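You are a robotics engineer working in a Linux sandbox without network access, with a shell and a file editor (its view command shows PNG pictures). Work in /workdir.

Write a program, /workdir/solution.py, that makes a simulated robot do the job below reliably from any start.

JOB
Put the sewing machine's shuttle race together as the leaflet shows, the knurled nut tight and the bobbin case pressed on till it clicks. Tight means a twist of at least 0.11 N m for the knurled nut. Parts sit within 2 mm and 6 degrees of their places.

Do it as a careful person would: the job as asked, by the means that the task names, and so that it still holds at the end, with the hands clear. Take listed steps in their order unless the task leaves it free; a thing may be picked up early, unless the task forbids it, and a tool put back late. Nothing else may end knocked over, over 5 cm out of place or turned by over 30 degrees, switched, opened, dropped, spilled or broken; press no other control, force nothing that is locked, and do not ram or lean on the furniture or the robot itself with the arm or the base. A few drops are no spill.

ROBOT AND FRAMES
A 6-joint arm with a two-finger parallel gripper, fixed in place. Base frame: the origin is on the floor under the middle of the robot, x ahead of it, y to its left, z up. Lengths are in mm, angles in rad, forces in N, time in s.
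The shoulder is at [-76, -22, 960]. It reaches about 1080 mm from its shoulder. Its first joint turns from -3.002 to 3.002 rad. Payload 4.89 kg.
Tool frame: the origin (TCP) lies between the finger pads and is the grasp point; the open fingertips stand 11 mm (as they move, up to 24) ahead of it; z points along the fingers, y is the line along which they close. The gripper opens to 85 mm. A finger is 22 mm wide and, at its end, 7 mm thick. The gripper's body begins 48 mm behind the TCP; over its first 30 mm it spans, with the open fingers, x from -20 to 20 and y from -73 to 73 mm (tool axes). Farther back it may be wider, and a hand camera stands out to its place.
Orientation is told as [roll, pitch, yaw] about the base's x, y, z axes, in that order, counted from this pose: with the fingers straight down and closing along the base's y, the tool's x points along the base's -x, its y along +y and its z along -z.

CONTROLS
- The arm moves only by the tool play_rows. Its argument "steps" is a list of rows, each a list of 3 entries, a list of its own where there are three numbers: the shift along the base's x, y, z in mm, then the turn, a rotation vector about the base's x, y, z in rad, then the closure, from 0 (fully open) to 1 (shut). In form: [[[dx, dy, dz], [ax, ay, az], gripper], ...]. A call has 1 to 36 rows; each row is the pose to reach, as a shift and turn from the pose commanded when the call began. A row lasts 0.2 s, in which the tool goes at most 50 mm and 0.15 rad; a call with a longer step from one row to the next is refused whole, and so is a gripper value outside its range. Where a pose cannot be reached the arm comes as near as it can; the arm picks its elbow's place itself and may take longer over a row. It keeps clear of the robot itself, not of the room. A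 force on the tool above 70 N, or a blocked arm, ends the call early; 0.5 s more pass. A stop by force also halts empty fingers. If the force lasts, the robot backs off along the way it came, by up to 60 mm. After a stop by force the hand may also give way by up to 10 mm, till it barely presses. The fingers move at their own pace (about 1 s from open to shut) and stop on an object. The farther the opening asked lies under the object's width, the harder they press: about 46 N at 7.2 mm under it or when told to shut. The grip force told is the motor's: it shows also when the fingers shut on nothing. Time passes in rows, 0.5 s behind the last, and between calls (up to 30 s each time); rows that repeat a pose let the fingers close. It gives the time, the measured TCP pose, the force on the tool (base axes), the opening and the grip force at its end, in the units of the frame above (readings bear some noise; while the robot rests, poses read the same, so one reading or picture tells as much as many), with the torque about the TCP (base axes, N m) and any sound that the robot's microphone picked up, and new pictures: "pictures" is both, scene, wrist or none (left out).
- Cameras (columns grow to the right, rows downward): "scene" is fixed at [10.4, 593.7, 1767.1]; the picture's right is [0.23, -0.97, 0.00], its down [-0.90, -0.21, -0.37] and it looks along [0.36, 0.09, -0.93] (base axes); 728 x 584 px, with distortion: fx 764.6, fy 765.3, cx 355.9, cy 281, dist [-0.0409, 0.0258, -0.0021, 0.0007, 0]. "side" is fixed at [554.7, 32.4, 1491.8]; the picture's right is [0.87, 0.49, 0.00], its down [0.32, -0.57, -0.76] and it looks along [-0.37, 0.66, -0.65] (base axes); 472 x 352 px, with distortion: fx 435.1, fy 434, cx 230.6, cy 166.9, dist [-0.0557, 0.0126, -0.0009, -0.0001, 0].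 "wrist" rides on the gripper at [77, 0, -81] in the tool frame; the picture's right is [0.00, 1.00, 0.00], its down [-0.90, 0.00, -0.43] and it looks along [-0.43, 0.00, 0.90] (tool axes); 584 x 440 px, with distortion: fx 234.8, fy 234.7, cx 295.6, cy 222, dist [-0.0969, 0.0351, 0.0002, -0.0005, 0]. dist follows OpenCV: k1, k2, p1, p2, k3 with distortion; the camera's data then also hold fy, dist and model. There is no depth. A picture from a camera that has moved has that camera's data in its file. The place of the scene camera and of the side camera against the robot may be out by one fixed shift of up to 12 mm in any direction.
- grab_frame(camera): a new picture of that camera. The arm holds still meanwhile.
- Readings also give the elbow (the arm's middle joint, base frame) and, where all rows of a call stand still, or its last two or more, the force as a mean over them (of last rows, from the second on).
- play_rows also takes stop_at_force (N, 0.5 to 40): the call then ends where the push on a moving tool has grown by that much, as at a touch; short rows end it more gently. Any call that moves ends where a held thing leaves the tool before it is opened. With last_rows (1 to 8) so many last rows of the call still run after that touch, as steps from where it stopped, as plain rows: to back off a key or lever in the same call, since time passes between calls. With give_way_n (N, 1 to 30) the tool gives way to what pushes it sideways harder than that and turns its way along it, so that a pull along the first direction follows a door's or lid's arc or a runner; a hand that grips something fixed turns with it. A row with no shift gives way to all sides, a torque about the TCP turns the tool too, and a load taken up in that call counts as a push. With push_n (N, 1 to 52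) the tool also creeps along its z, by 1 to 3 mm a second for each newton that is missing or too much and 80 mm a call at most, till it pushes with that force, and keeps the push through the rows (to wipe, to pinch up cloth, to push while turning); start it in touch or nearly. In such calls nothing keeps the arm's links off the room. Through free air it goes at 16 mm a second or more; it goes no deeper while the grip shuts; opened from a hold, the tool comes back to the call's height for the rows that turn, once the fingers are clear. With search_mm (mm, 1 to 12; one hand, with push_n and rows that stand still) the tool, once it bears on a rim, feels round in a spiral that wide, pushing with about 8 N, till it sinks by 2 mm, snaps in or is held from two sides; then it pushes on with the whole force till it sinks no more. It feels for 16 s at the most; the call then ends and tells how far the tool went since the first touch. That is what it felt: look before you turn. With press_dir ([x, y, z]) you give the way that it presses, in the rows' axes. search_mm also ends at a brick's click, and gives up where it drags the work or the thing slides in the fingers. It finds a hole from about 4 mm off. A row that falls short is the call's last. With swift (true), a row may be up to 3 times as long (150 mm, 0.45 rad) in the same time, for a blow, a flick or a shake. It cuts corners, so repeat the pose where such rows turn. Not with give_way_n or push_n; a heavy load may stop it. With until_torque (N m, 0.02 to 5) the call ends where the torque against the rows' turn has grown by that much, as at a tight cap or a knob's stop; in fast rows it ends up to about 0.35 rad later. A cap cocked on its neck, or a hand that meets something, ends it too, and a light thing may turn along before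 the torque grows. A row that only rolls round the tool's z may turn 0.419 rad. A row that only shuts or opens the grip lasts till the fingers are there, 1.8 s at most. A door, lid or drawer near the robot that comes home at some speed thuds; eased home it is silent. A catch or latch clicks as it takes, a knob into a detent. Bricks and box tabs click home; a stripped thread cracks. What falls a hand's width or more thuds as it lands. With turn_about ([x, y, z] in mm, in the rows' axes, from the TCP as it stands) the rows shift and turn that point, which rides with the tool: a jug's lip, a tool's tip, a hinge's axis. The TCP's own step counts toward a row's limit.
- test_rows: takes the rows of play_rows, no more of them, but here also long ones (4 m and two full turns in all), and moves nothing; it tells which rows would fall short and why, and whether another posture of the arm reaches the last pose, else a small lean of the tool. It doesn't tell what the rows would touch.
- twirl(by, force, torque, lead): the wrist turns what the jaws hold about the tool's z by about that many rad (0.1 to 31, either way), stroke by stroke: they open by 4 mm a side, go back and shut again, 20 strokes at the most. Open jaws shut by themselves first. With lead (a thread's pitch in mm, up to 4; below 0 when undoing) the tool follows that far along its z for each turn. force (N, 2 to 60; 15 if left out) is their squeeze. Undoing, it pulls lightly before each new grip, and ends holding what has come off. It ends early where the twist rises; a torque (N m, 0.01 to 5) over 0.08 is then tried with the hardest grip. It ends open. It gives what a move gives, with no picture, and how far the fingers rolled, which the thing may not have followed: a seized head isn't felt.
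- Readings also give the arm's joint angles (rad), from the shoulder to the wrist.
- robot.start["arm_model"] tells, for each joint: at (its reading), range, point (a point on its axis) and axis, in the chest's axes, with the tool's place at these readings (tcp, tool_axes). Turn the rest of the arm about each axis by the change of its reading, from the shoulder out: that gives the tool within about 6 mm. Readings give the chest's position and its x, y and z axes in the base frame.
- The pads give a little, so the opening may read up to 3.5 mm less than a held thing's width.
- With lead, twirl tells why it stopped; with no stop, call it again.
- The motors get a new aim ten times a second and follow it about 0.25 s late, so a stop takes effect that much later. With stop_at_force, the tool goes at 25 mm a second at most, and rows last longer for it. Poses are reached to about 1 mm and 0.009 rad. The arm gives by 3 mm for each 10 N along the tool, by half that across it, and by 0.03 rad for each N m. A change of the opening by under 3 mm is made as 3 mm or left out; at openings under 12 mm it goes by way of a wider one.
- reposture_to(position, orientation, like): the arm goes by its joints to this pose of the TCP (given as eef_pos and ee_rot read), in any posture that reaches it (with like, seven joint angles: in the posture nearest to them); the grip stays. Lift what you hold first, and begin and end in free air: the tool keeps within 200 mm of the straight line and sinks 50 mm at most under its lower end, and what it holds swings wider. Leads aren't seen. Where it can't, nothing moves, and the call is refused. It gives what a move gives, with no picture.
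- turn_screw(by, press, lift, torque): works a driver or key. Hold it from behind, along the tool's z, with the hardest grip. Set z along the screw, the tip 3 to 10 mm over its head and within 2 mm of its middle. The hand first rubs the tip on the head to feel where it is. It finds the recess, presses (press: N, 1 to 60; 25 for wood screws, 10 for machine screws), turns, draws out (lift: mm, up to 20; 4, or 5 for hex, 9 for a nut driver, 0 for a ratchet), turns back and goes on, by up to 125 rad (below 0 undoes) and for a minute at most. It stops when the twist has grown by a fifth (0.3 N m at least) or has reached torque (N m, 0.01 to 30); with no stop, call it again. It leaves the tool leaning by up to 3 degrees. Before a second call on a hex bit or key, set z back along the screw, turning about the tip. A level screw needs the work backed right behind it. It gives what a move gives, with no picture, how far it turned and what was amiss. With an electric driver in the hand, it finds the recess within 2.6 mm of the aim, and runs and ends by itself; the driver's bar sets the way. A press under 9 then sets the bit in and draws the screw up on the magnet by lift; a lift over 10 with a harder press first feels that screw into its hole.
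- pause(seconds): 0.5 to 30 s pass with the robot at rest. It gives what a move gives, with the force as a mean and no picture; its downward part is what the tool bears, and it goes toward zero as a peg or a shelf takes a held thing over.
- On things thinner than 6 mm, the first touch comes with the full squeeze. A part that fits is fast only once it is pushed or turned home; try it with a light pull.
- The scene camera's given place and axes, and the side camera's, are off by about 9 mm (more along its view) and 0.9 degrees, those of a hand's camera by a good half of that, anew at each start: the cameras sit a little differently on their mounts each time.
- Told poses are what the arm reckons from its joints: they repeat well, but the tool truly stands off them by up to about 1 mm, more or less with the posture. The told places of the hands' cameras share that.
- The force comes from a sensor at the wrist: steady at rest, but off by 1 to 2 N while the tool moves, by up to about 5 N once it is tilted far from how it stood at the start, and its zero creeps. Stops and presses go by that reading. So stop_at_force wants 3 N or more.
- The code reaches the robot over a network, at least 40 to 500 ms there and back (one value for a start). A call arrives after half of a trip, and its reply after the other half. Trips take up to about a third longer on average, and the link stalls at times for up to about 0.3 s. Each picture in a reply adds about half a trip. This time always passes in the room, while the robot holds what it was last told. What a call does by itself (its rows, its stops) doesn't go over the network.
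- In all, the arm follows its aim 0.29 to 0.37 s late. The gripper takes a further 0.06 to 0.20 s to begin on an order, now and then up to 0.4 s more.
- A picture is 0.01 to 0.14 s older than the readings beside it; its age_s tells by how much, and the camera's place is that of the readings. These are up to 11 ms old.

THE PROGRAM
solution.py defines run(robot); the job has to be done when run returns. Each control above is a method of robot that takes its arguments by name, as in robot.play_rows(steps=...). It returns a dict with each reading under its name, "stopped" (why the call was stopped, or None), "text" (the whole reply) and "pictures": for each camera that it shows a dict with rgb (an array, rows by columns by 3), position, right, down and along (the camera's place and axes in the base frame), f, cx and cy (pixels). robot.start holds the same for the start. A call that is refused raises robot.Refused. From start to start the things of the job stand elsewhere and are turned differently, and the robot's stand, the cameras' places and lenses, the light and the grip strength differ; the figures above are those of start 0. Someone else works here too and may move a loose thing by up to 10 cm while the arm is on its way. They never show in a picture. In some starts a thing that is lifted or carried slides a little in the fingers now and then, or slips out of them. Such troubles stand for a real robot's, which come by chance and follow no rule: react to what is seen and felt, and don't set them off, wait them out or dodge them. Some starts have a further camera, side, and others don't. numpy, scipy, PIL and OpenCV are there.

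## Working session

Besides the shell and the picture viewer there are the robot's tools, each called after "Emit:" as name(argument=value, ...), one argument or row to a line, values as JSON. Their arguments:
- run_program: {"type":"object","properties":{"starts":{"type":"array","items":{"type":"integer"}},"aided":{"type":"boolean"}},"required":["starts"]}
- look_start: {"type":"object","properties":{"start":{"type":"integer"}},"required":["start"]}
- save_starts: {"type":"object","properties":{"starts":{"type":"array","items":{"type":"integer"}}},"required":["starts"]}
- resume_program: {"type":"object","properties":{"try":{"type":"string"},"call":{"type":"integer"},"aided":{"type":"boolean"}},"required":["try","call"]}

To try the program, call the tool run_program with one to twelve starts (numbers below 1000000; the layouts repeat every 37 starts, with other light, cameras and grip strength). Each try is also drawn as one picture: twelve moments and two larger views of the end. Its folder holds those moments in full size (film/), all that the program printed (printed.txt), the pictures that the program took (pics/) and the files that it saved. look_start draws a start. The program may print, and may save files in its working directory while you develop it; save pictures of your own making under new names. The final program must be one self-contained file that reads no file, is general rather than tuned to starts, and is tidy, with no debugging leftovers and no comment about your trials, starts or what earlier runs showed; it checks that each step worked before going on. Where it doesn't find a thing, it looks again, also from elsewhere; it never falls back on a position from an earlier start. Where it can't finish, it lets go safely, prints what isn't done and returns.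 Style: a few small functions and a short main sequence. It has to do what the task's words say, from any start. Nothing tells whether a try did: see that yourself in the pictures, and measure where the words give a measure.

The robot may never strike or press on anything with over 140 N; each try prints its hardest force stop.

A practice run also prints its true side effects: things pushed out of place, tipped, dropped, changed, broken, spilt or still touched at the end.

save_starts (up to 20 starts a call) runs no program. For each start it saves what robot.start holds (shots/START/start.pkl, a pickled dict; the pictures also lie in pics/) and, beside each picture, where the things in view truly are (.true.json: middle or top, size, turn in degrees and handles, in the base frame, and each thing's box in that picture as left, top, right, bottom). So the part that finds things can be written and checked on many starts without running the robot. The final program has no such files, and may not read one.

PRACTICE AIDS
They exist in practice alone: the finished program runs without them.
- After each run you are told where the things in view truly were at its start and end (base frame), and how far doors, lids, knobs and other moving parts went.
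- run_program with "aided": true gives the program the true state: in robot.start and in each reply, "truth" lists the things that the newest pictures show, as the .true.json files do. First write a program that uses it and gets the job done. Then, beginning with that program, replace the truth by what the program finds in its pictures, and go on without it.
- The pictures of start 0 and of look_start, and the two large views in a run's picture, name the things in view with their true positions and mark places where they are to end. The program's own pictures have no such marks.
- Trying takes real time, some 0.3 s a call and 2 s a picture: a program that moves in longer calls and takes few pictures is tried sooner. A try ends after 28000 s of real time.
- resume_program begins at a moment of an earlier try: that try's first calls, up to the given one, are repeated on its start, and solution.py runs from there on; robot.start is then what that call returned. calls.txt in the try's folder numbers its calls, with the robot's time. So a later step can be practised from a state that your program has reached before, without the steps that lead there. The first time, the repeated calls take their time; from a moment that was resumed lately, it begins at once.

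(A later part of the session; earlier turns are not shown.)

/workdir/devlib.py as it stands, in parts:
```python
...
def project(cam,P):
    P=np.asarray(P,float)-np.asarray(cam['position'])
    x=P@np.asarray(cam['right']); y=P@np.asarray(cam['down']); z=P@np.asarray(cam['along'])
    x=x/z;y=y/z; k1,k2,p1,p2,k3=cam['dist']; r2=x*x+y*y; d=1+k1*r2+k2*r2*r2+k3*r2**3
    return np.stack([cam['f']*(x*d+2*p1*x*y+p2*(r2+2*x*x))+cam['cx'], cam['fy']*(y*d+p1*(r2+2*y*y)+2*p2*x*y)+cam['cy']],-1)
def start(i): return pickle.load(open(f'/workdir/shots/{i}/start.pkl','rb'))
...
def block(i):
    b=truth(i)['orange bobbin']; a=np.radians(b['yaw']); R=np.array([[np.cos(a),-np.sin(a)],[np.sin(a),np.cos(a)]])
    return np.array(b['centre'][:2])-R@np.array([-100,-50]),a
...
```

```bash
cd /workdir; ls runs/003_start3 runs/003_start3/pics | head -30; head -30 runs/003_start3/printed.txt | cut -c1-220; python3 -c "
import pickle
L=pickle.load(open('runs/003_start3/log.pkl','rb'))
print(L[1].keys()); print(L[1]['truth'])
"
```

```text
runs/003_start3:
calls.txt
film
film.png
log.pkl
pics
printed.txt
solution.py

runs/003_start3/pics:
000_scene.json
000_scene.png
000_side.json
000_side.png
000_wrist.json
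000_wrist.png
001_scene.json
001_scene.png
001_wrist.json
001_wrist.png
004_wrist.json
004_wrist.png
008_wrist.json
008_wrist.png
012_wrist.json
012_wrist.png
016_wrist.json
016_wrist.png
020_wrist.json
020_wrist.png
go [ 441.6  682.2 1027. ] err [-0.04 -0.22 -0.2 ] [-0.0035  0.0021  0.0006] None 2.9 [0.888, 0.716, 0.0, 0.883, 1.595, 1.573, 0.103] [0.0, 0.2, 0.4]
clock: 2.9
eef_pos: [441.6, 682.0, 1026.8]
ee_rot: [-0.001, 0.004, 0.786]
wrist_force: [0.0, 0.2, 0.4]
moment: [-0.03, 0.0, -0.01]
width: 85.2
grip_force: 0.1
joint angles: [0.888, 0.716, 0.0, 0.883, 1.595, 1.573, 0.103]
elbow: [231.2, 220.9, 1281.0]
joints allow a turn about the tool's z of: [2.967, -3.142]
chest position: [0.1, 0.0, 960.0]
chest axes: [[1.0, 0.0, 0.0], [0.0, 1.0, 0.0], [0.0, 0.0, 1.0]]
go [ 441.6  682.  1026.8] err [-0.1  0.1  0. ] [0. 0. 0.] None 4.5 [0.888, 0.716, 0.0, 0.885, 1.597, 1.573, 0.103] [-0.1, -0.3, -0.2]
go [523.  763.5 860. ] err [ 0.34 -0.54 -0.4 ] [-0.0028 -0.0028  0.0006] None 6.9 [0.876, 1.171, 0.0, 0.463, 1.632, 1.574, 0.091] [0.1, 0.1, 0.1]
go [523.  763.5 839. ] err [0.04 0.16 1.  ] [ 0.0064  0.0035 -0.0004] None 8.2 [0.874, 1.176, 0.0, 0.499, 1.677, 1.566, 0.089] [-0.1, 0.0, 0.0]
go [523.  763.7 860. ] err [-0.4 -0.4 -0.2] [-0.0014 -0.0014 -0.    ] None 9.6 [0.874, 1.168, 0.0, 0.468, 1.637, 1.566, 0.089] [0.2, 0.2, -0.2]
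go [494.7 735.3 860. ] err [-0.17  0.95  0.3 ] [-0.0014 -0.0014  0.0006] None 11.1 [0.881, 1.016, 0.0, 0.766, 1.782, 1.573, 0.096] [0.3, 0.0, -0.1]
go [494.7 735.3 839. ] err [ 0.63  0.05 -0.8 ] [-0.0028 -0.      0.0006] None 12.5 [0.88, 1.031, 0.0, 0.791, 1.822, 1.573, 0.094] [0.1, -0.1, 0.3]
go [495.3 735.3 860. ] err [-0.2  0.2  0.2] [ 0.0014 -0.0014 -0.    ] None 13.9 [0.88, 1.014, 0.0, 0.768, 1.78, 1.573, 0.094] [0.2, -0.1, -0.3]
go [473.2 757.9 860. ] err [0.16 0.07 0.3 ] [-0.0015  0.0048 -0.0004] None 16.6 [0.915, 1.047, 0.0, 0.702, 1.745, 1.569, -0.97] [0.2, -0.2, -0.2]
go [473.2 757.9 839. ] err [-0.44 -0.43  0.1 ] [ 0.005  -0.0026 -0.0024] None 17.9 [0.916, 1.054, 0.0, 0.747, 1.805, 1.569, -0.969] [0.3, 0.0, -0.2]
go [472.8 757.5 860. ] err [-0.2 -0.1 -0.4] [0. 0. 0.] None 19.4 [0.916, 1.038, 0.0, 0.724, 1.766, 1.569, -0.969] [0.0, -0.3, -0.3]
go [517.3 713.8 860. ] err [0.65 0.09 0.1 ] [ 0.0054  0.0003 -0.0034] None 23.7 [0.841, 0.99, 0.0, 0.819, 1.812, 1.567, 1.157] [0.0, 0.1, 0.0]
go [517.3 713.8 839. ] err [-0.05 -0.51  0.1 ] [-0.0004  0.0054  0.0076] None 25.0 [0.841, 1.009, 0.0, 0.833, 1.84, 1.567, 1.147] [0.2, 0.6, 0.0]
go [517.3 713.3 860. ] err [ 0.1 -0.2  0. ] [0. 0. 0.] None 26.4 [0.841, 0.991, 0.0, 0.812, 1.801, 1.567, 1.148] [-0.1, -0.1, 0.2]
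go [481.3 715.  877. ] err [0.05 0.95 0.6 ] [ 0.0034  0.0008 -0.0014] None 29.9 [0.812, 0.761, 0.0, 1.414, 2.628, 1.347, -0.421] [1.5, 0.5, 0.6]
go [481.3 715.  877. ] err [ 0.05 -0.55 -0.5 ] [ 0.0039  0.0025 -0.0025] None 31.3 [0.81, 0.759, 0.0, 1.419, 2.632, 1.347, -0.421] [1.6, 0.9, 0.6]
go [481.3 714.5 876.5] err [ 0.   0.  -0.1] [0. 0. 0.] None 32.7 [0.81, 0.759, 0.0, 1.419, 2.632, 1.347, -0.421] [1.5, 0.8, 0.7]
go [474.5 721.8 877. ] err [-0.57  0.47  0.1 ] [-0.0062 -0.0008  0.0002] None 35.5 [0.979, 0.822, 0.0, 1.279, 2.496, 1.885, 0.627] [-0.5, 1.4, -0.2]
dict_keys(['stopped', 'text', 'clock', 'eef_pos', 'ee_rot', 'wrist_force', 'moment', 'width', 'grip_force', 'joint angles', 'elbow', "joints allow a turn about the tool's z of", 'chest position', 'chest axes', 'truth', 'pictures'])
[{'name': 'shuttle hook', 'centre': [484.0, 586.0, 777.0], 'size': [42.0, 34.0, 21.0], 'yaw': -57.0, 'tilt': 0, 'foot_top_z': [767.0, 788.0]}, {'name': 'orange bobbin', 'centre': [378.0, 760.0, 781.0], 'size': [20.0, 20.0, 12.0], 'yaw': -45.0, 'tilt': 0, 'foot_top_z': [775.0, 787.0]}, {'name': 'race ring', 'centre': [402.0, 685.0, 773.0], 'size': [90.0, 56.0, 12.0], 'yaw': -48.0, 'tilt': 0, 'foot_top_z': [767.0, 779.0]}, {'name': 'knurled nut', 'centre': [621.0, 539.0, 766.0], 'size': [20.0, 20.0, 16.0], 'yaw': -129.0, 'tilt': 0, 'foot_top_z': [758.0, 774.0]}, {'name': 'bobbin case', 'centre': [257.0, 855.0, 767.0], 'size': [25.0, 38.0, 17.0], 'yaw': 149.0, 'tilt': 0, 'foot_top_z': [758.0, 775.0]}, {'name': 'shuttle race block', 'centre': [484.0, 725.0, 792.0], 'size': [120.0, 80.0, 51.0], 'yaw': -45.0, 'tilt': 0, 'foot_top_z': [767.0, 818.0]}, {'name': 'shuttle race work board', 'centre': [477.0, 718.0, 768.0], 'size': [400.0, 200.0, 20.0], 'yaw': -45.0, 'tilt': 0, 'foot_top_z': [758.0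, 778.0]}, {'name': 'shuttle race leaflet', 'centre': [594.0, 962.0, 891.0], 'size': [420.0, 193.0, 265.0], 'yaw': -45.0, 'tilt': 0, 'foot_top_z': [758.0, 1024.0]}, {'name': 'left table drawer', 'centre': [397.0, 821.0, 666.0], 'handles': [[298.0, 722.0, 679.0]], 'moves': 'slides', 'axis': [-0.71, -0.71, 0.0], 'now': 0.0, 'shut_open': [0.0, 240.0]}]
```

View /workdir/runs/003_start3/film.png

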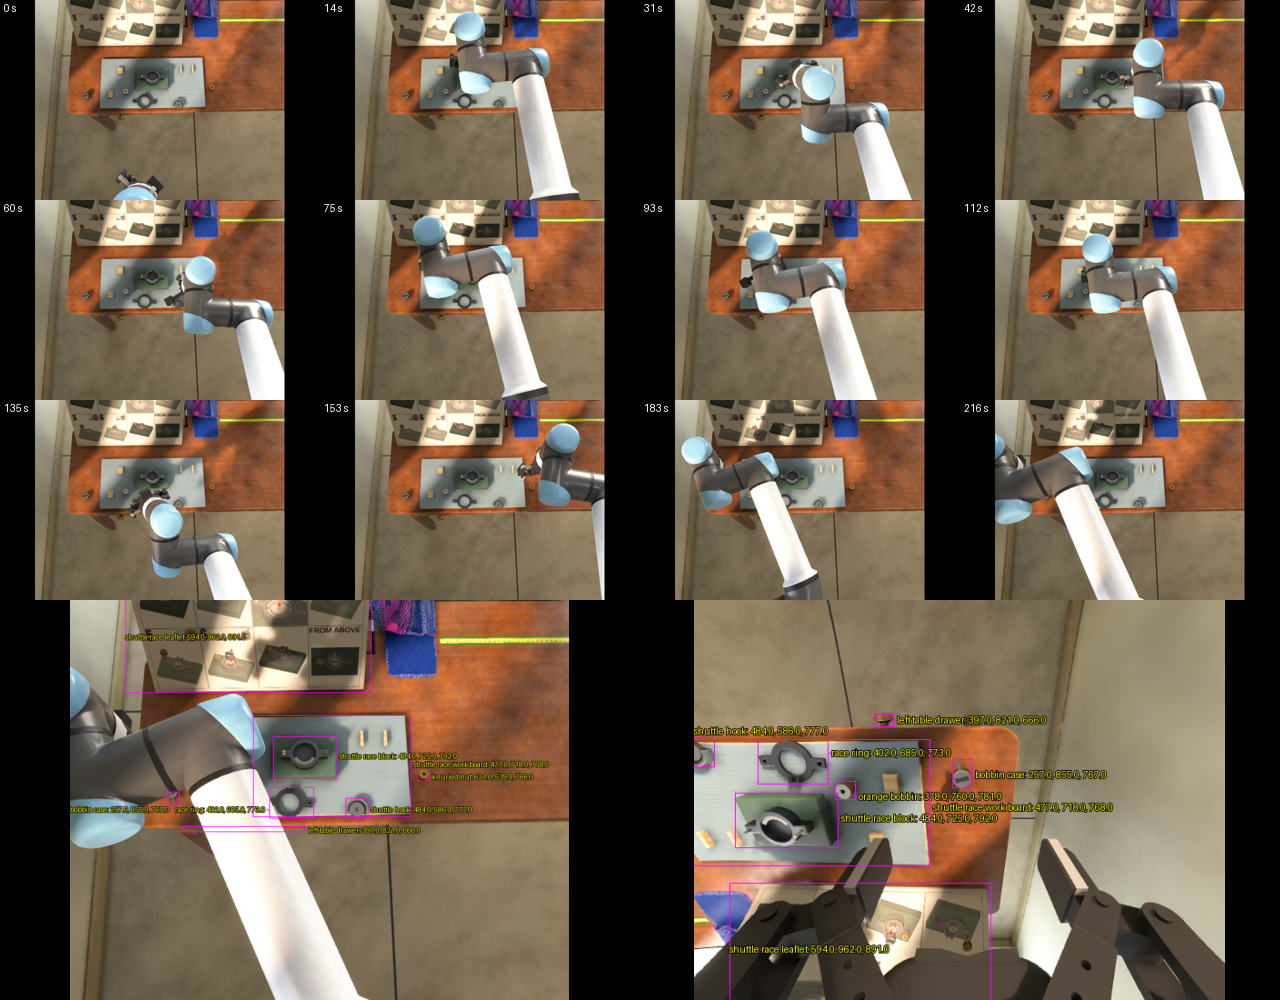

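```bash
cd /workdir; cat >> devlib.py <<'E'
def virt(cam,c,half,n,up=(0,0,1)):
    c=np.asarray(c,float); o=np.asarray(cam['position']); z=c-o; z/=np.linalg.norm(z)
    x=np.cross(np.asarray(cam['down']),z); x/=np.linalg.norm(x); y=np.cross(z,x)
    g=(np.arange(n)-n/2+.5)*2*half/n; X,Y=np.meshgrid(g,g)
    uv=project(cam,c-X[...,None]*x-Y[...,None]*y).astype(np.float32)
    return cv2.remap(cam['rgb'],uv[...,0],uv[...,1],cv2.INTER_LANCZOS4)
def sheet(ims,cols):
    ims=list(ims)
    while len(ims)%cols: ims.append(np.zeros_like(ims[0]))
    return np.vstack([np.hstack(ims[j:j+cols]) for j in range(0,len(ims),cols)])
E
python3 -c "
from devlib import *
L=pickle.load(open('runs/003_start3/log.pkl','rb'))
T={t['name']:t['centre'] for t in L[1]['truth']}; T['block']=[484,725,803]
for n,h in [('block',58),('shuttle hook',28),('race ring',52),('knurled nut',18),('bobbin case',26),('orange bobbin',20)]:
    ims=[virt(r['pictures']['wrist'],T[n],h,480)[...,::-1] for r in L if r.get('tag')==n]
    ims=[(255*(im/255.)**0.75).astype(np.uint8) for im in ims]
    cv2.imwrite('v/c_'+n.split()[-1]+'.png',sheet(ims,3))
"
```

```text
(no output)
```

View /workdir/v/c_block.png

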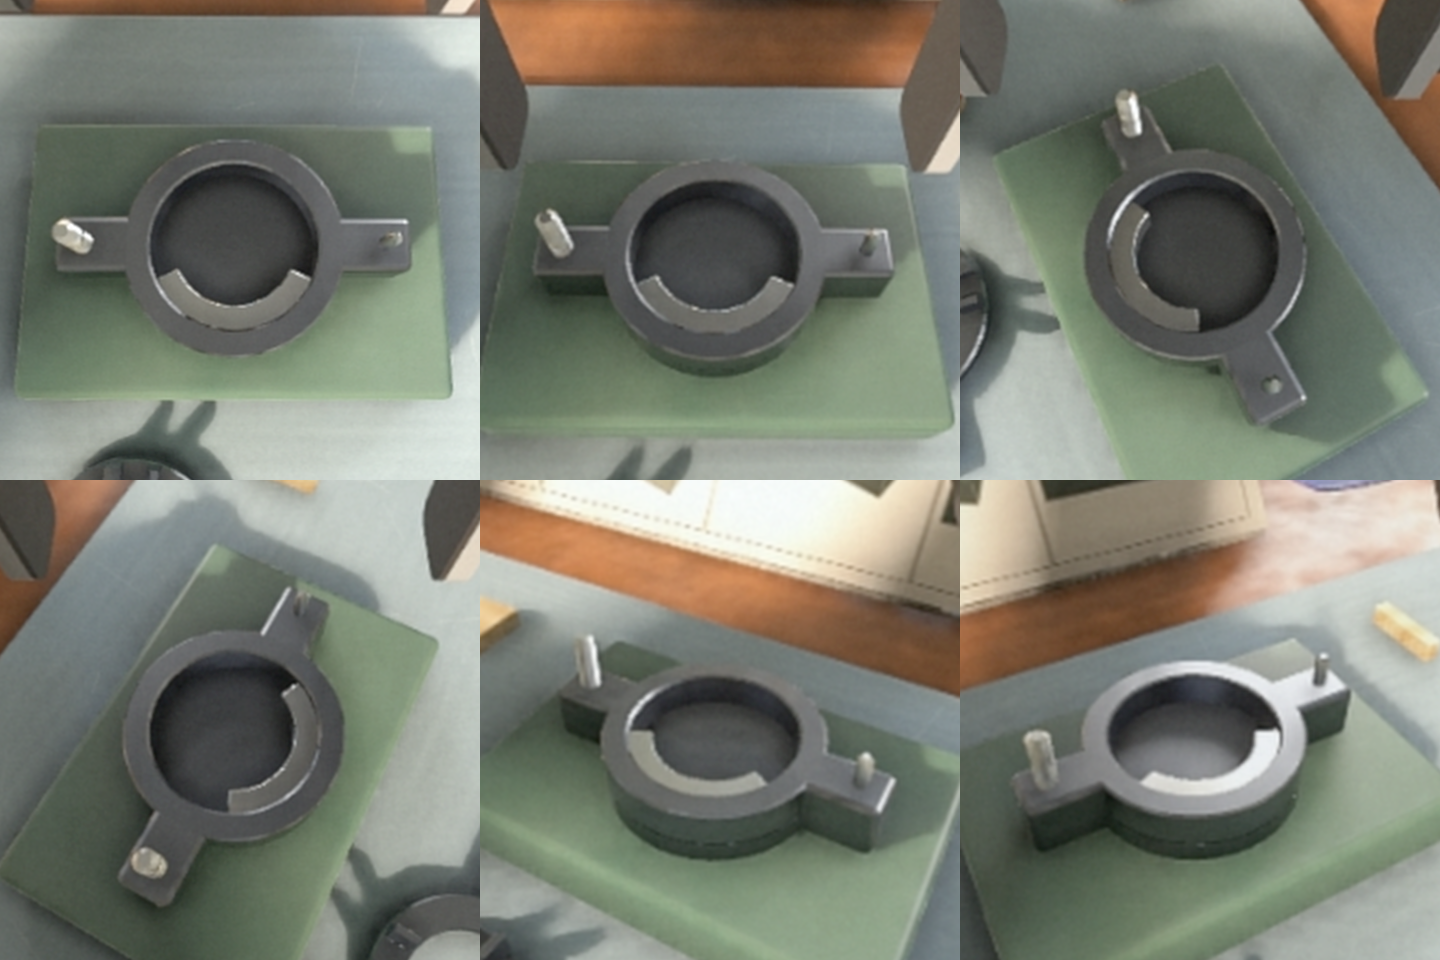

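View /workdir/v/c_hook.png

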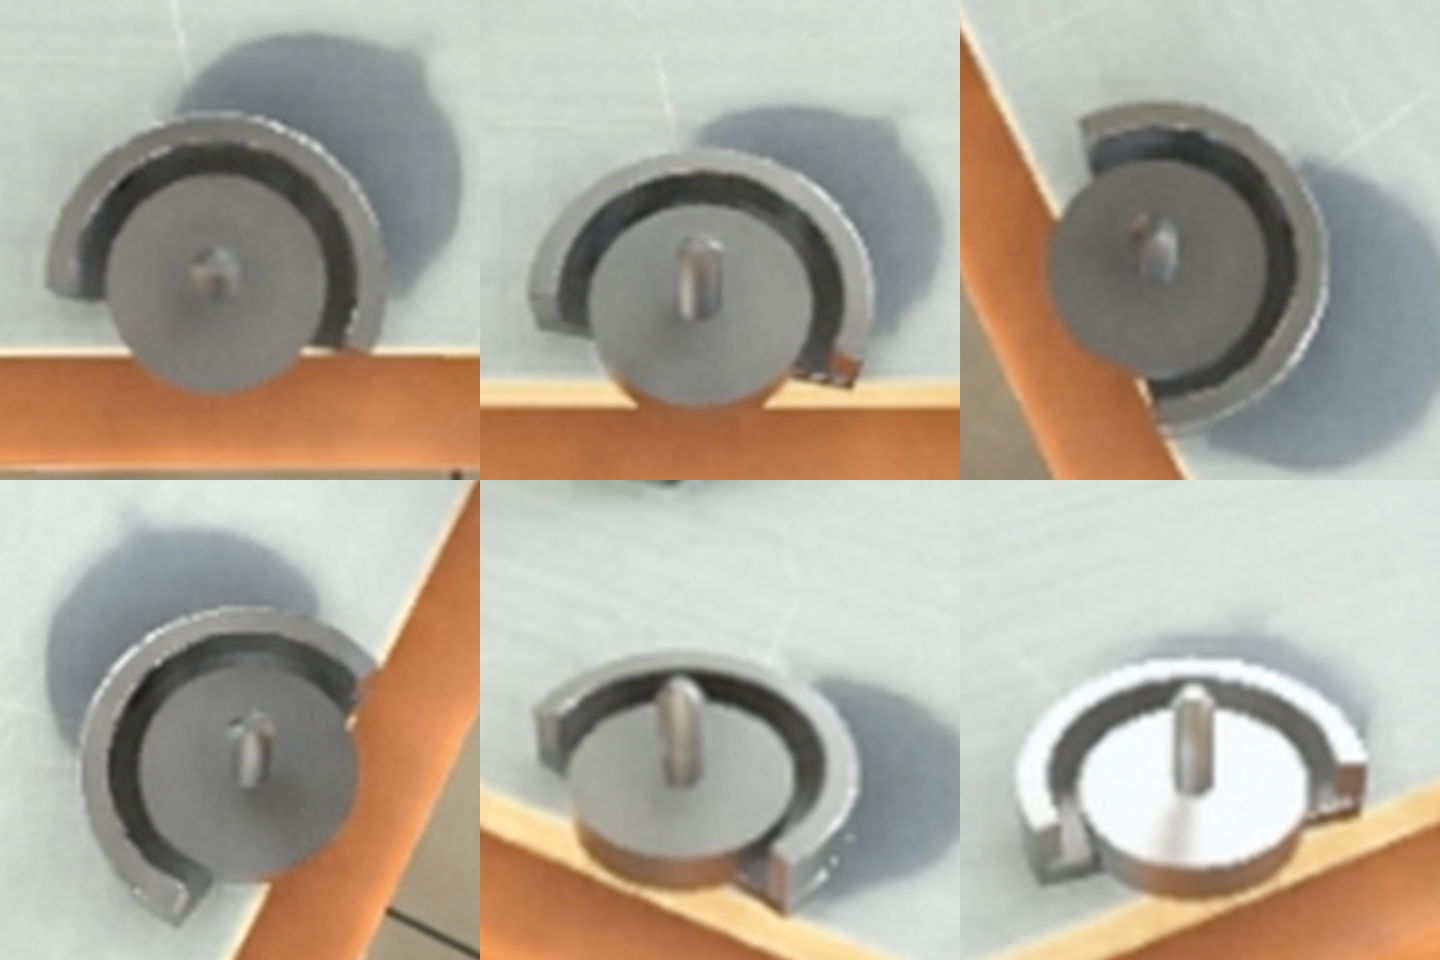

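View /workdir/v/c_ring.png

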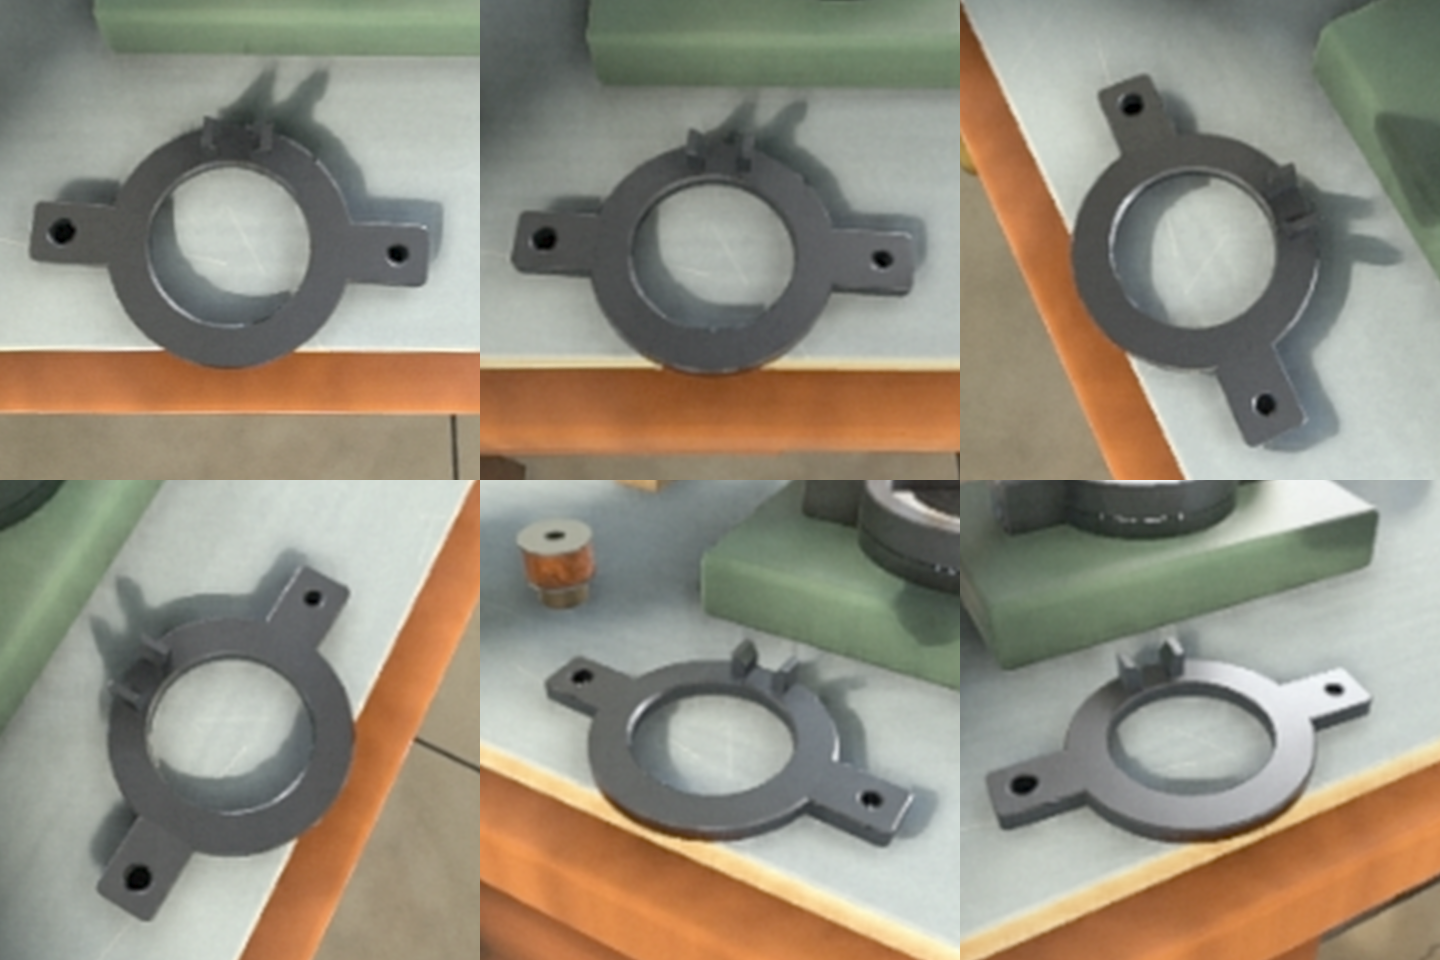

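View /workdir/v/c_case.png

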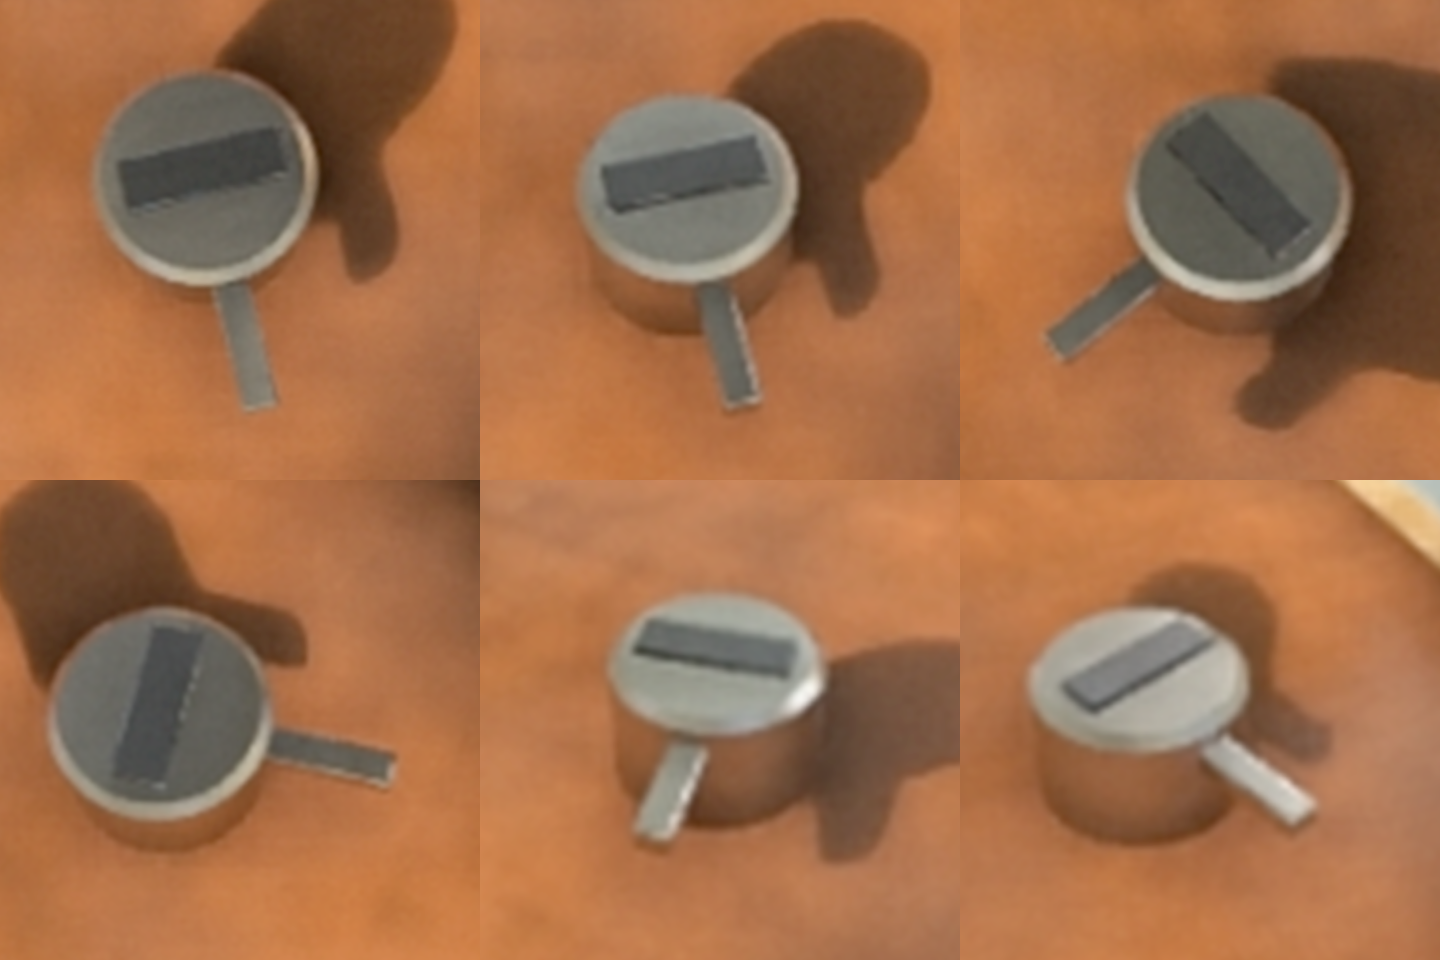

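```bash
cd /workdir; python3 -c "
import cv2,numpy as np
a=cv2.imread('v/c_nut.png'); b=cv2.imread('v/c_bobbin.png')
cv2.imwrite('v/a.png',cv2.resize(np.vstack([a,b]),None,fx=0.7,fy=0.7,interpolation=cv2.INTER_AREA))
from devlib import *
# leaflet from the best scene view
o,a=block(3); cam=start(3)['pictures']['scene']
L=pickle.load(open('runs/003_start3/log.pkl','rb'))
ims=[r['pictures']['wrist']['rgb'] for r in L if r.get('tag')=='block']
cv2.imwrite('v/b.png',cv2.resize(np.hstack([L[1]['pictures']['wrist']['rgb'],ims[1]])[...,::-1],None,fx=1.3,fy=1.3,interpolation=cv2.INTER_CUBIC))
"
```

```text
(no output)
```

View /workdir/v/a.png

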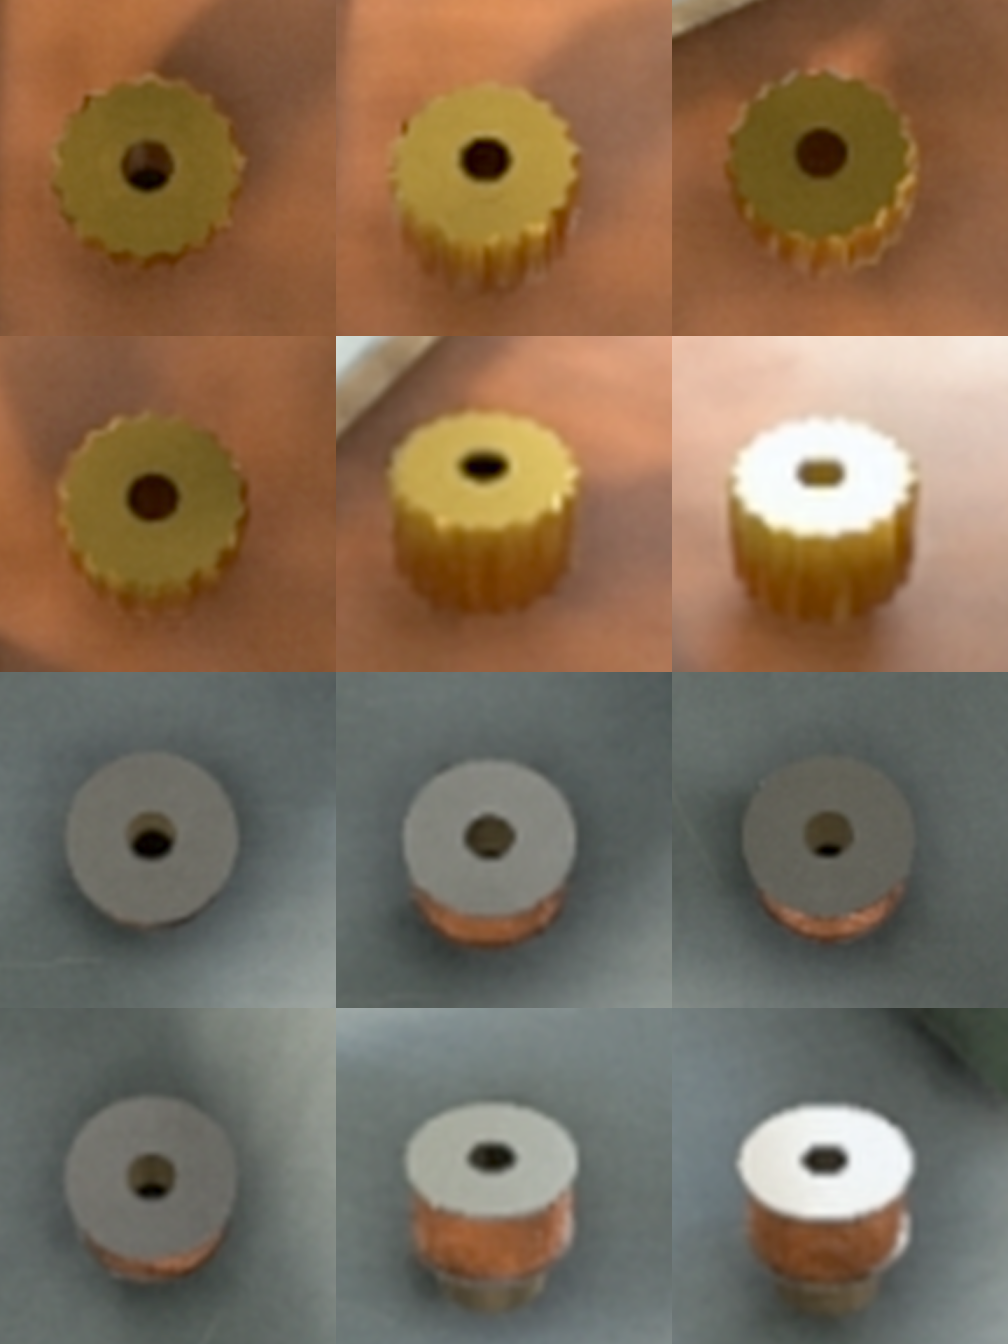

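View /workdir/v/b.png

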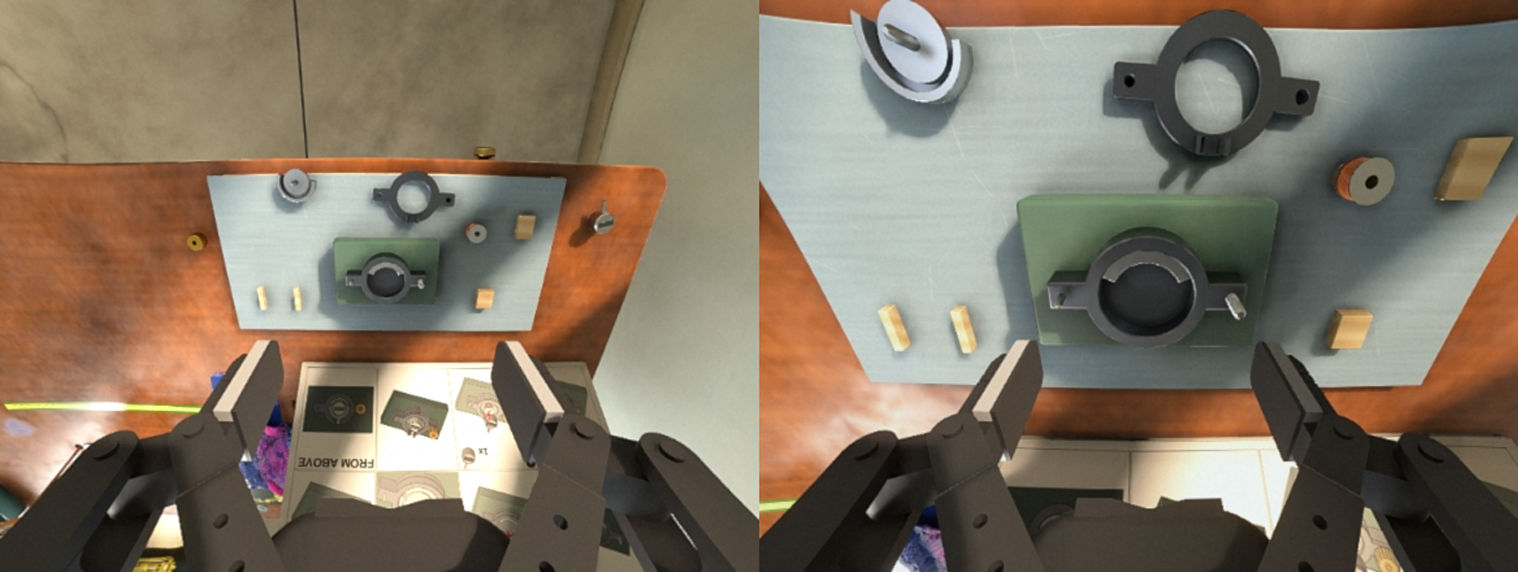

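```bash
cd /workdir; cat > geo.py <<'E'
# development: analytic solids, edge samples, joint fitting of dimensions
import numpy as np, cv2, pickle
from scipy.spatial.transform import Rotation as Rot
from scipy.optimize import least_squares
from scipy.ndimage import map_coordinates
from devlib import project, sheet
DOWN=np.diag([-1.,1,-1])
def pose(p=(0,0,0),w=(0,0,0)):
    T=np.eye(4); T[:3,:3]=Rot.from_rotvec(w).as_matrix(); T[:3,3]=p; return T
def app(T,P): return P@T[:3,:3].T+T[:3,3]
def tool(r):
    T=np.eye(4); T[:3,:3]=Rot.from_euler('xyz',r['ee_rot']).as_matrix()@DOWN; T[:3,3]=r['eef_pos']; return T
def campose(c):
    T=np.eye(4); T[:3,:3]=Rot.from_matrix(np.array([c['right'],c['down'],c['along']]).T).as_matrix(); T[:3,3]=c['position']; return T
def fixed(c,x):
    T=campose(c)@pose(x[:3],np.array(x[3:6])/100); d=dict(c); d['position']=T[:3,3]; d['right'],d['down'],d['along']=T[:3,:3].T; return d
# prims: ('c',r0,r1,z0,z1,cx,cy,a0,a1) ('b',x0,x1,y0,y1,z0,z1) ('h',...) hole
def C(r1,z0,z1,r0=0,c=(0,0),a=(0,360),k='c'): return (k,r0,r1,z0,z1,c[0],c[1],a[0],a[1])
def B(*a): return ('b',*a)
def inside(prims,P,m=0):
    o=np.zeros(P.shape[:-1],bool); x,y,z=np.moveaxis(P,-1,0)
    for p in prims:
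        if p[0]=='b': o|=(x>p[1]+m)&(x<p[2]-m)&(y>p[3]+m)&(y<p[4]-m)&(z>p[5]+m)&(z<p[6]-m)
        else:
            mm=m if p[0]=='c' else -m
            r=np.hypot(x-p[5],y-p[6]); i=(r<p[2]-mm)&(z>p[3]+mm)&(z<p[4]-mm)
            if p[1]>0: i&=r>p[1]+mm
            if p[8]-p[7]<360: i&=(np.degrees(np.arctan2(y-p[6],x-p[5]))-p[7])%360<p[8]-p[7]
            o=o|i if p[0]=='c' else o&~i
    return o
def samples(prims,ref=None,step=1.5):
    ref=ref or prims; P=[];D=[];N=[]
    def line(a,b,L,n=(0,0,0),st=step):
        a=np.array(a,float);b=np.array(b,float);k=int(min(max(L/st,1),40)); t=(np.arange(k)+.5)/k
        P.append(a+t[:,None]*(b-a)); D.append(np.tile((b-a)/np.linalg.norm(b-a),(k,1))); N.append(np.tile(n,(k,1)))
    for p,q in zip(prims,ref):
        if p[0]=='b':
            X,Y,Z=p[1:3],p[3:5],p[5:7]
            for i in (0,1):
                for j in (0,1):
                    line((X[0],Y[i],Z[j]),(X[1],Y[i],Z[j]),q[2]-q[1]); line((X[i],Y[0],Z[j]),(X[i],Y[1],Z[j]),q[4]-q[3]); line((X[i],Y[j],Z[0]),(X[i],Y[j],Z[1]),q[6]-q[5])
        else:
            for r,rq in ((p[1],q[1]),(p[2],q[2])):
                if rq==0: continue
                k=max(int(np.radians(q[8]-q[7])*rq/step),8); t=np.radians(p[7]+(np.arange(k)+.5)/k*(p[8]-p[7]))
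                for z in p[3:5]:
                    P.append(np.c_[p[5]+r*np.cos(t),p[6]+r*np.sin(t),0*t+z]); D.append(np.c_[-np.sin(t),np.cos(t),0*t]); N.append(np.zeros((k,3)))
            if p[0]=='c':
                k=int((q[8]-q[7])/10)
                for t in np.radians(p[7]+(np.arange(k)+.5)/k*(p[8]-p[7])):
                    n=np.array([np.cos(t),np.sin(t),0]); c=np.array([p[5],p[6],0])+p[2]*n
                    line(c+[0,0,p[3]],c+[0,0,p[4]],q[4]-q[3],n)
            if q[8]-q[7]<360:
                for t in np.radians(p[7:9]):
                    n=np.array([np.cos(t),np.sin(t),0]); c=np.array([p[5],p[6],0])
                    for z in p[3:5]: line(c+p[1]*n+[0,0,z],c+p[2]*n+[0,0,z],q[2]-q[1])
                    for r in p[1:3]: line(c+r*n+[0,0,p[3]],c+r*n+[0,0,p[4]],q[4]-q[3])
    return np.vstack(P),np.vstack(D),np.vstack(N)
def real(prims,P,D,N):
    U=np.cross(D,[0,0,1.]); v=np.abs(D[:,2])>.9; U[v]=[1,0,0]; V=np.cross(D,U)
    a=np.radians(np.arange(16)*22.5+11)
    cnt=inside(prims,P[:,None]+.2*(np.cos(a)[:,None]*U[:,None]+np.sin(a)[:,None]*V[:,None])).sum(1)
    sil=N.any(1)
    return np.where(sil,(cnt>=6)&(cnt<=9),((cnt>=2)&(cnt<=5))|((cnt>=11)&(cnt<=14)))
def visible(prims,P,N,eye):
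    v=eye-P; v/=np.linalg.norm(v,axis=1)[:,None]
    ok=np.abs((v*N).sum(1))<np.sin(np.radians(5))
    t=np.r_[np.arange(.6,10,.5),np.arange(10,70,1.)]
    ok[ok]=~inside(prims,P[ok,None]+t[:,None]*v[ok,None],.15).any(1)
    return ok
def prep(c):
    return cv2.GaussianBlur(np.sqrt(c['rgb'].astype(np.float32)+8)*16,(0,0),0.6)
def match(c,img,W,Wd,R):
    uv=project(c,W); t=project(c,W+Wd*.3)-uv; L=np.linalg.norm(t,axis=1); t/=L[:,None]+1e-9; n=np.c_[-t[:,1],t[:,0]]
    s=np.arange(-R-1,R+1.01,.25); G=0
    for k in (-1,0,1):
        q=(uv[:,None]+s[:,None]*n[:,None]+k*t[:,None]).astype(np.float32); G=G+cv2.remap(img,q[...,0],q[...,1],cv2.INTER_CUBIC)/3
    g=np.linalg.norm(G[:,4:]-G[:,:-4],axis=2); s=s[2:-2]
    pk=(g[:,1:-1]>=g[:,2:])&(g[:,1:-1]>g[:,:-2]); sc=pk*np.sqrt(g[:,1:-1])*np.exp(-.5*(s[1:-1]/(R*.7))**2)
    i=sc.argmax(1)+1; r=np.arange(len(i)); a,b,d=g[r,i-1],g[r,i],g[r,i+1]
    off=s[i]+.25*np.clip(.5*(a-d)/(a-2*b+d-1e-9),-1,1)
    h,w=img.shape[:2]; ok=(sc.max(1)>0)&(uv[:,0]>6)&(uv[:,0]<w-6)&(uv[:,1]>6)&(uv[:,1]<h-6)
    return uv+off[:,None]*n,n,ok*b*b/(b*b+7**2)
def overlay(c,prims,T,centre,half,n=480):
    from devlib import virt
    im=virt(c,centre,half,n)[...,::-1]; im=(255*(im/255.)**0.75).astype(np.uint8).copy()
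    P,D,N=samples(prims); k=real(prims,P,D,N); P,D,N=P[k],D[k],N[k]
    P=P[visible(prims,P,N,app(np.linalg.inv(T),np.array(c['position'])))]; W=app(T,P)
    o=np.asarray(c['position']); z=np.asarray(centre)-o; d=np.linalg.norm(z); z/=d
    x=np.cross(np.asarray(c['down']),z); x/=np.linalg.norm(x); y=np.cross(z,x)
    W=W-o; u=-(W@x)/(W@z)*d*n/2/half+n/2-.5; v=-(W@y)/(W@z)*d*n/2/half+n/2-.5
    for a,b in zip(u,v): cv2.circle(im,(int(a*16),int(b*16)),16,(0,0,255),-1,cv2.LINE_AA,4)
    return im
def fit(items,par,free,radii=(4,3,2,2,1.5,1.5),verbose=True):
    """items: list of (modelfn(par)->prims, posefn(par)->T, [cams], camfn(par,c)->cam)"""
    for R in radii:
        obs=[]
        for mf,pf,cams,cf in items:
            pr=mf(par); P,D,N=samples(pr); k0=real(pr,P,D,N); T=pf(par); o=[]
            for c0 in cams:
                c=cf(par,c0); k=np.flatnonzero(k0); k=k[visible(pr,P[k],N[k],app(np.linalg.inv(T),c['position']))]
                W=app(T,P[k]); k=k[(W-c['position'])@c['along']>0.55*np.linalg.norm(W-c['position'],axis=1)]
                if len(k)<3: continue
                if 'img' not in c0: c0['img']=prep(c0)
                o.append((c0,k,*match(c,c0['img'],app(T,P[k]),D[k]@T[:3,:3].T,R)))
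            obs.append((pr,o))
        def res(x):
            q=dict(par); q.update(zip(free,x)); out=[]
            for (mf,pf,cams,cf),(pr,o) in zip(items,obs):
                W=app(pf(q),samples(mf(q),pr)[0])
                for c0,k,uv,n,w in o: out.append(w*((project(cf(q,c0),W[k])-uv)*n).sum(1))
            return np.concatenate(out+[0.02*(x-x0)])
        x0=np.array([par[f] for f in free],float)
        s=least_squares(res,x0,loss='cauchy',f_scale=R/5,max_nfev=6,diff_step=None); par.update(zip(free,s.x))
    if verbose: print('med res',np.median(np.abs(s.fun)).round(3),{f:round(float(par[f]),2) for f in free})
    return par
E
cat > g1.py <<'E'
from geo import *
L=pickle.load(open('runs/003_start3/log.pkl','rb'))
cams=[r['pictures']['wrist'] for r in L if r.get('tag')=='block']
def race(q): return [B(-60,60,-40,40,0,q['hb']),C(q['ro'],q['hb'],q['ht'],c=(0,q['cy'])),B(-q['el'],q['el'],q['cy']-q['ew'],q['cy']+q['ew'],q['hb'],q['ht']),
  C(q['ri'],q['hf'],60,c=(0,q['cy']),k='h'),C(q['d1'],q['hf'],q['hd'],r0=q['d0'],c=(0,q['cy']),a=(270-q['da'],270+q['da'])),C(q['sr'],q['ht'],q['hs'],c=(-q['sx'],q['cy'])),C(q['pr'],q['ht'],q['hp'],c=(q['px'],q['cy']))]
par=dict(hb=20,ro=28,ht=37,cy=0,el=45,ew=7,ri=21.6,hf=26,d1=21,d0=16,hd=34,da=60,sr=2.5,hs=51,sx=38,pr=1.5,hp=45,px=38,x=484,y=725,z=767,a=-45,c0=0,c1=0,c2=0,c3=0,c4=0,c5=0)
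pf=lambda q:pose((q['x'],q['y'],q['z']),(0,0,np.radians(q['a'])))
cf=lambda q,c:fixed(c,[q[f'c{i}'] for i in range(6)])
if __name__=='__main__':
    cv2.imwrite('v/a.png',sheet([overlay(cf(par,c),race(par),pf(par),[484,725,800],62) for c in cams],3))
E
python3 g1.py
```

```text
(no output)
```

View /workdir/v/a.png

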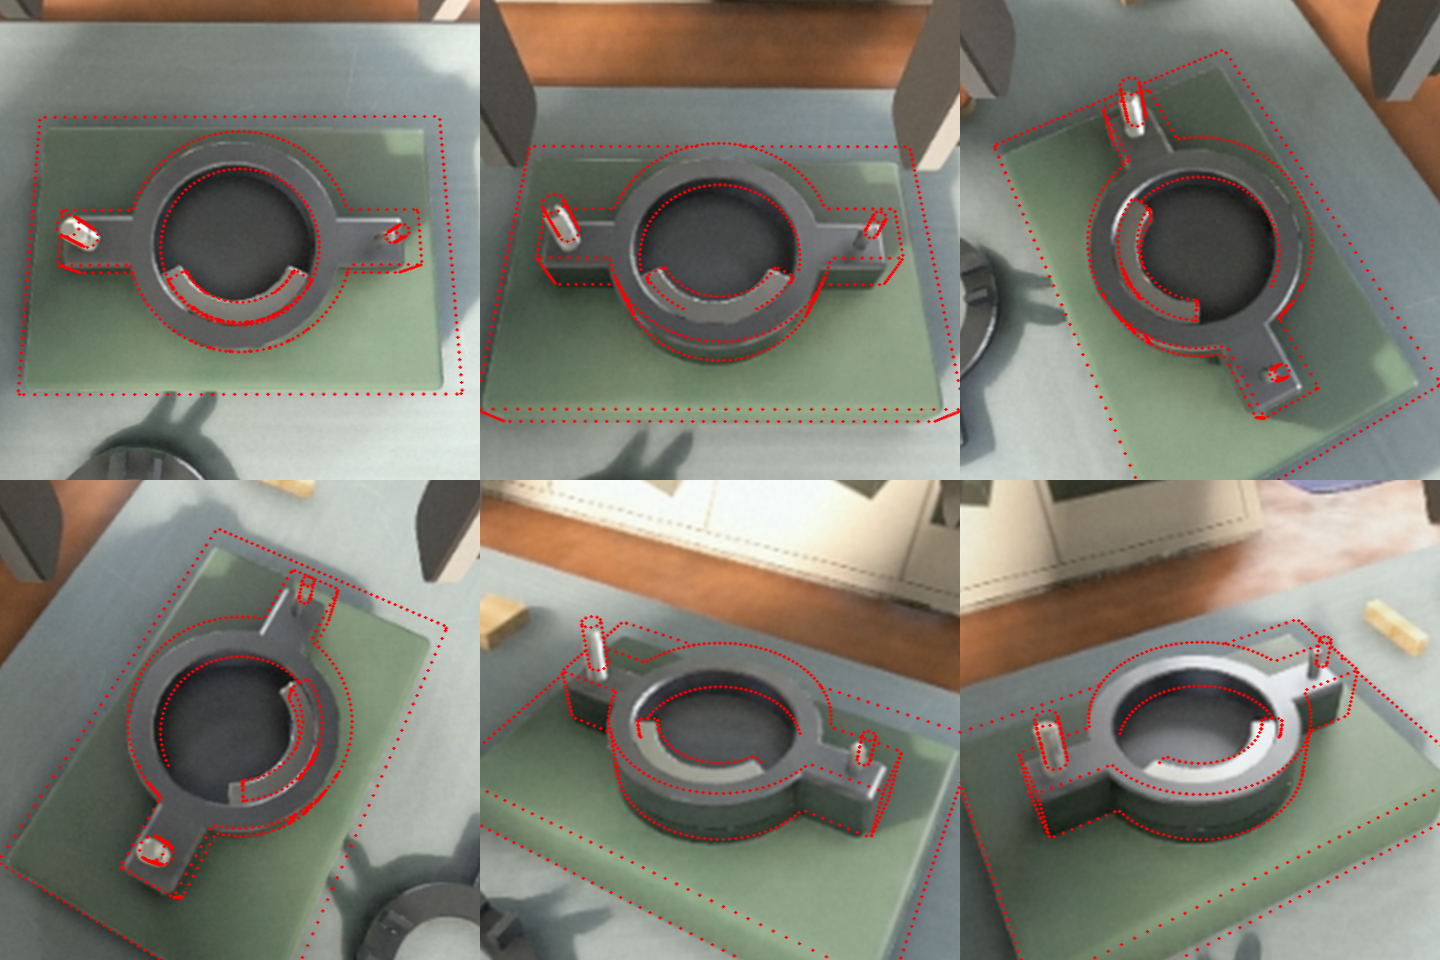

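```bash
cd /workdir; sed -i "s/C(q\['ri'\],q\['hf'\],60,/C(q['ri'],q['hf'],q['ht']+1e-3,/" g1.py
cat > g2.py <<'E'
from g1 import *
CAM=[f'c{i}' for i in range(6)]
it=[(race,pf,cams,cf)]
fit(it,par,['x','y','z','a'],radii=(8,6,4))
fit(it,par,['x','y','z','a']+CAM,radii=(5,4,3))
fit(it,par,['x','y','z','a']+CAM+'hb ro ht cy el ew ri hf d0 hd da sr hs sx pr hp px'.split(),radii=(3,3,2,2,1.5))
pickle.dump(par,open('par_race.pkl','wb'))
cv2.imwrite('v/a.png',sheet([overlay(cf(par,c),race(par),pf(par),[484,725,800],55) for c in cams],3))
E
time python3 g2.py
```

```text
med res 0.77 {'x': 483.47, 'y': 726.02, 'z': 761.31, 'a': -44.71}
med res 0.477 {'x': 484.18, 'y': 725.4, 'z': 765.38, 'a': -45.01, 'c0': -0.61, 'c1': 2.35, 'c2': -5.4, 'c3': -0.27, 'c4': -0.45, 'c5': -0.45}
med res 0.231 {'x': 484.3, 'y': 725.35, 'z': 767.56, 'a': -45.05, 'c0': -0.81, 'c1': 1.67, 'c2': -3.45, 'c3': -0.17, 'c4': -0.33, 'c5': -0.57, 'hb': 15.86, 'ro': 27.98, 'ht': 33.71, 'cy': -0.21, 'el': 44.0, 'ew': 6.74, 'ri': 21.23, 'hf': 24.81, 'd0': 15.32, 'hd': 32.38, 'da': 66.02, 'sr': 2.66, 'hs': 48.14, 'sx': 37.97, 'pr': 1.37, 'hp': 43.07, 'px': 38.27}
real	0m8.438s
user	0m11.640s
sys	0m0.245s
```

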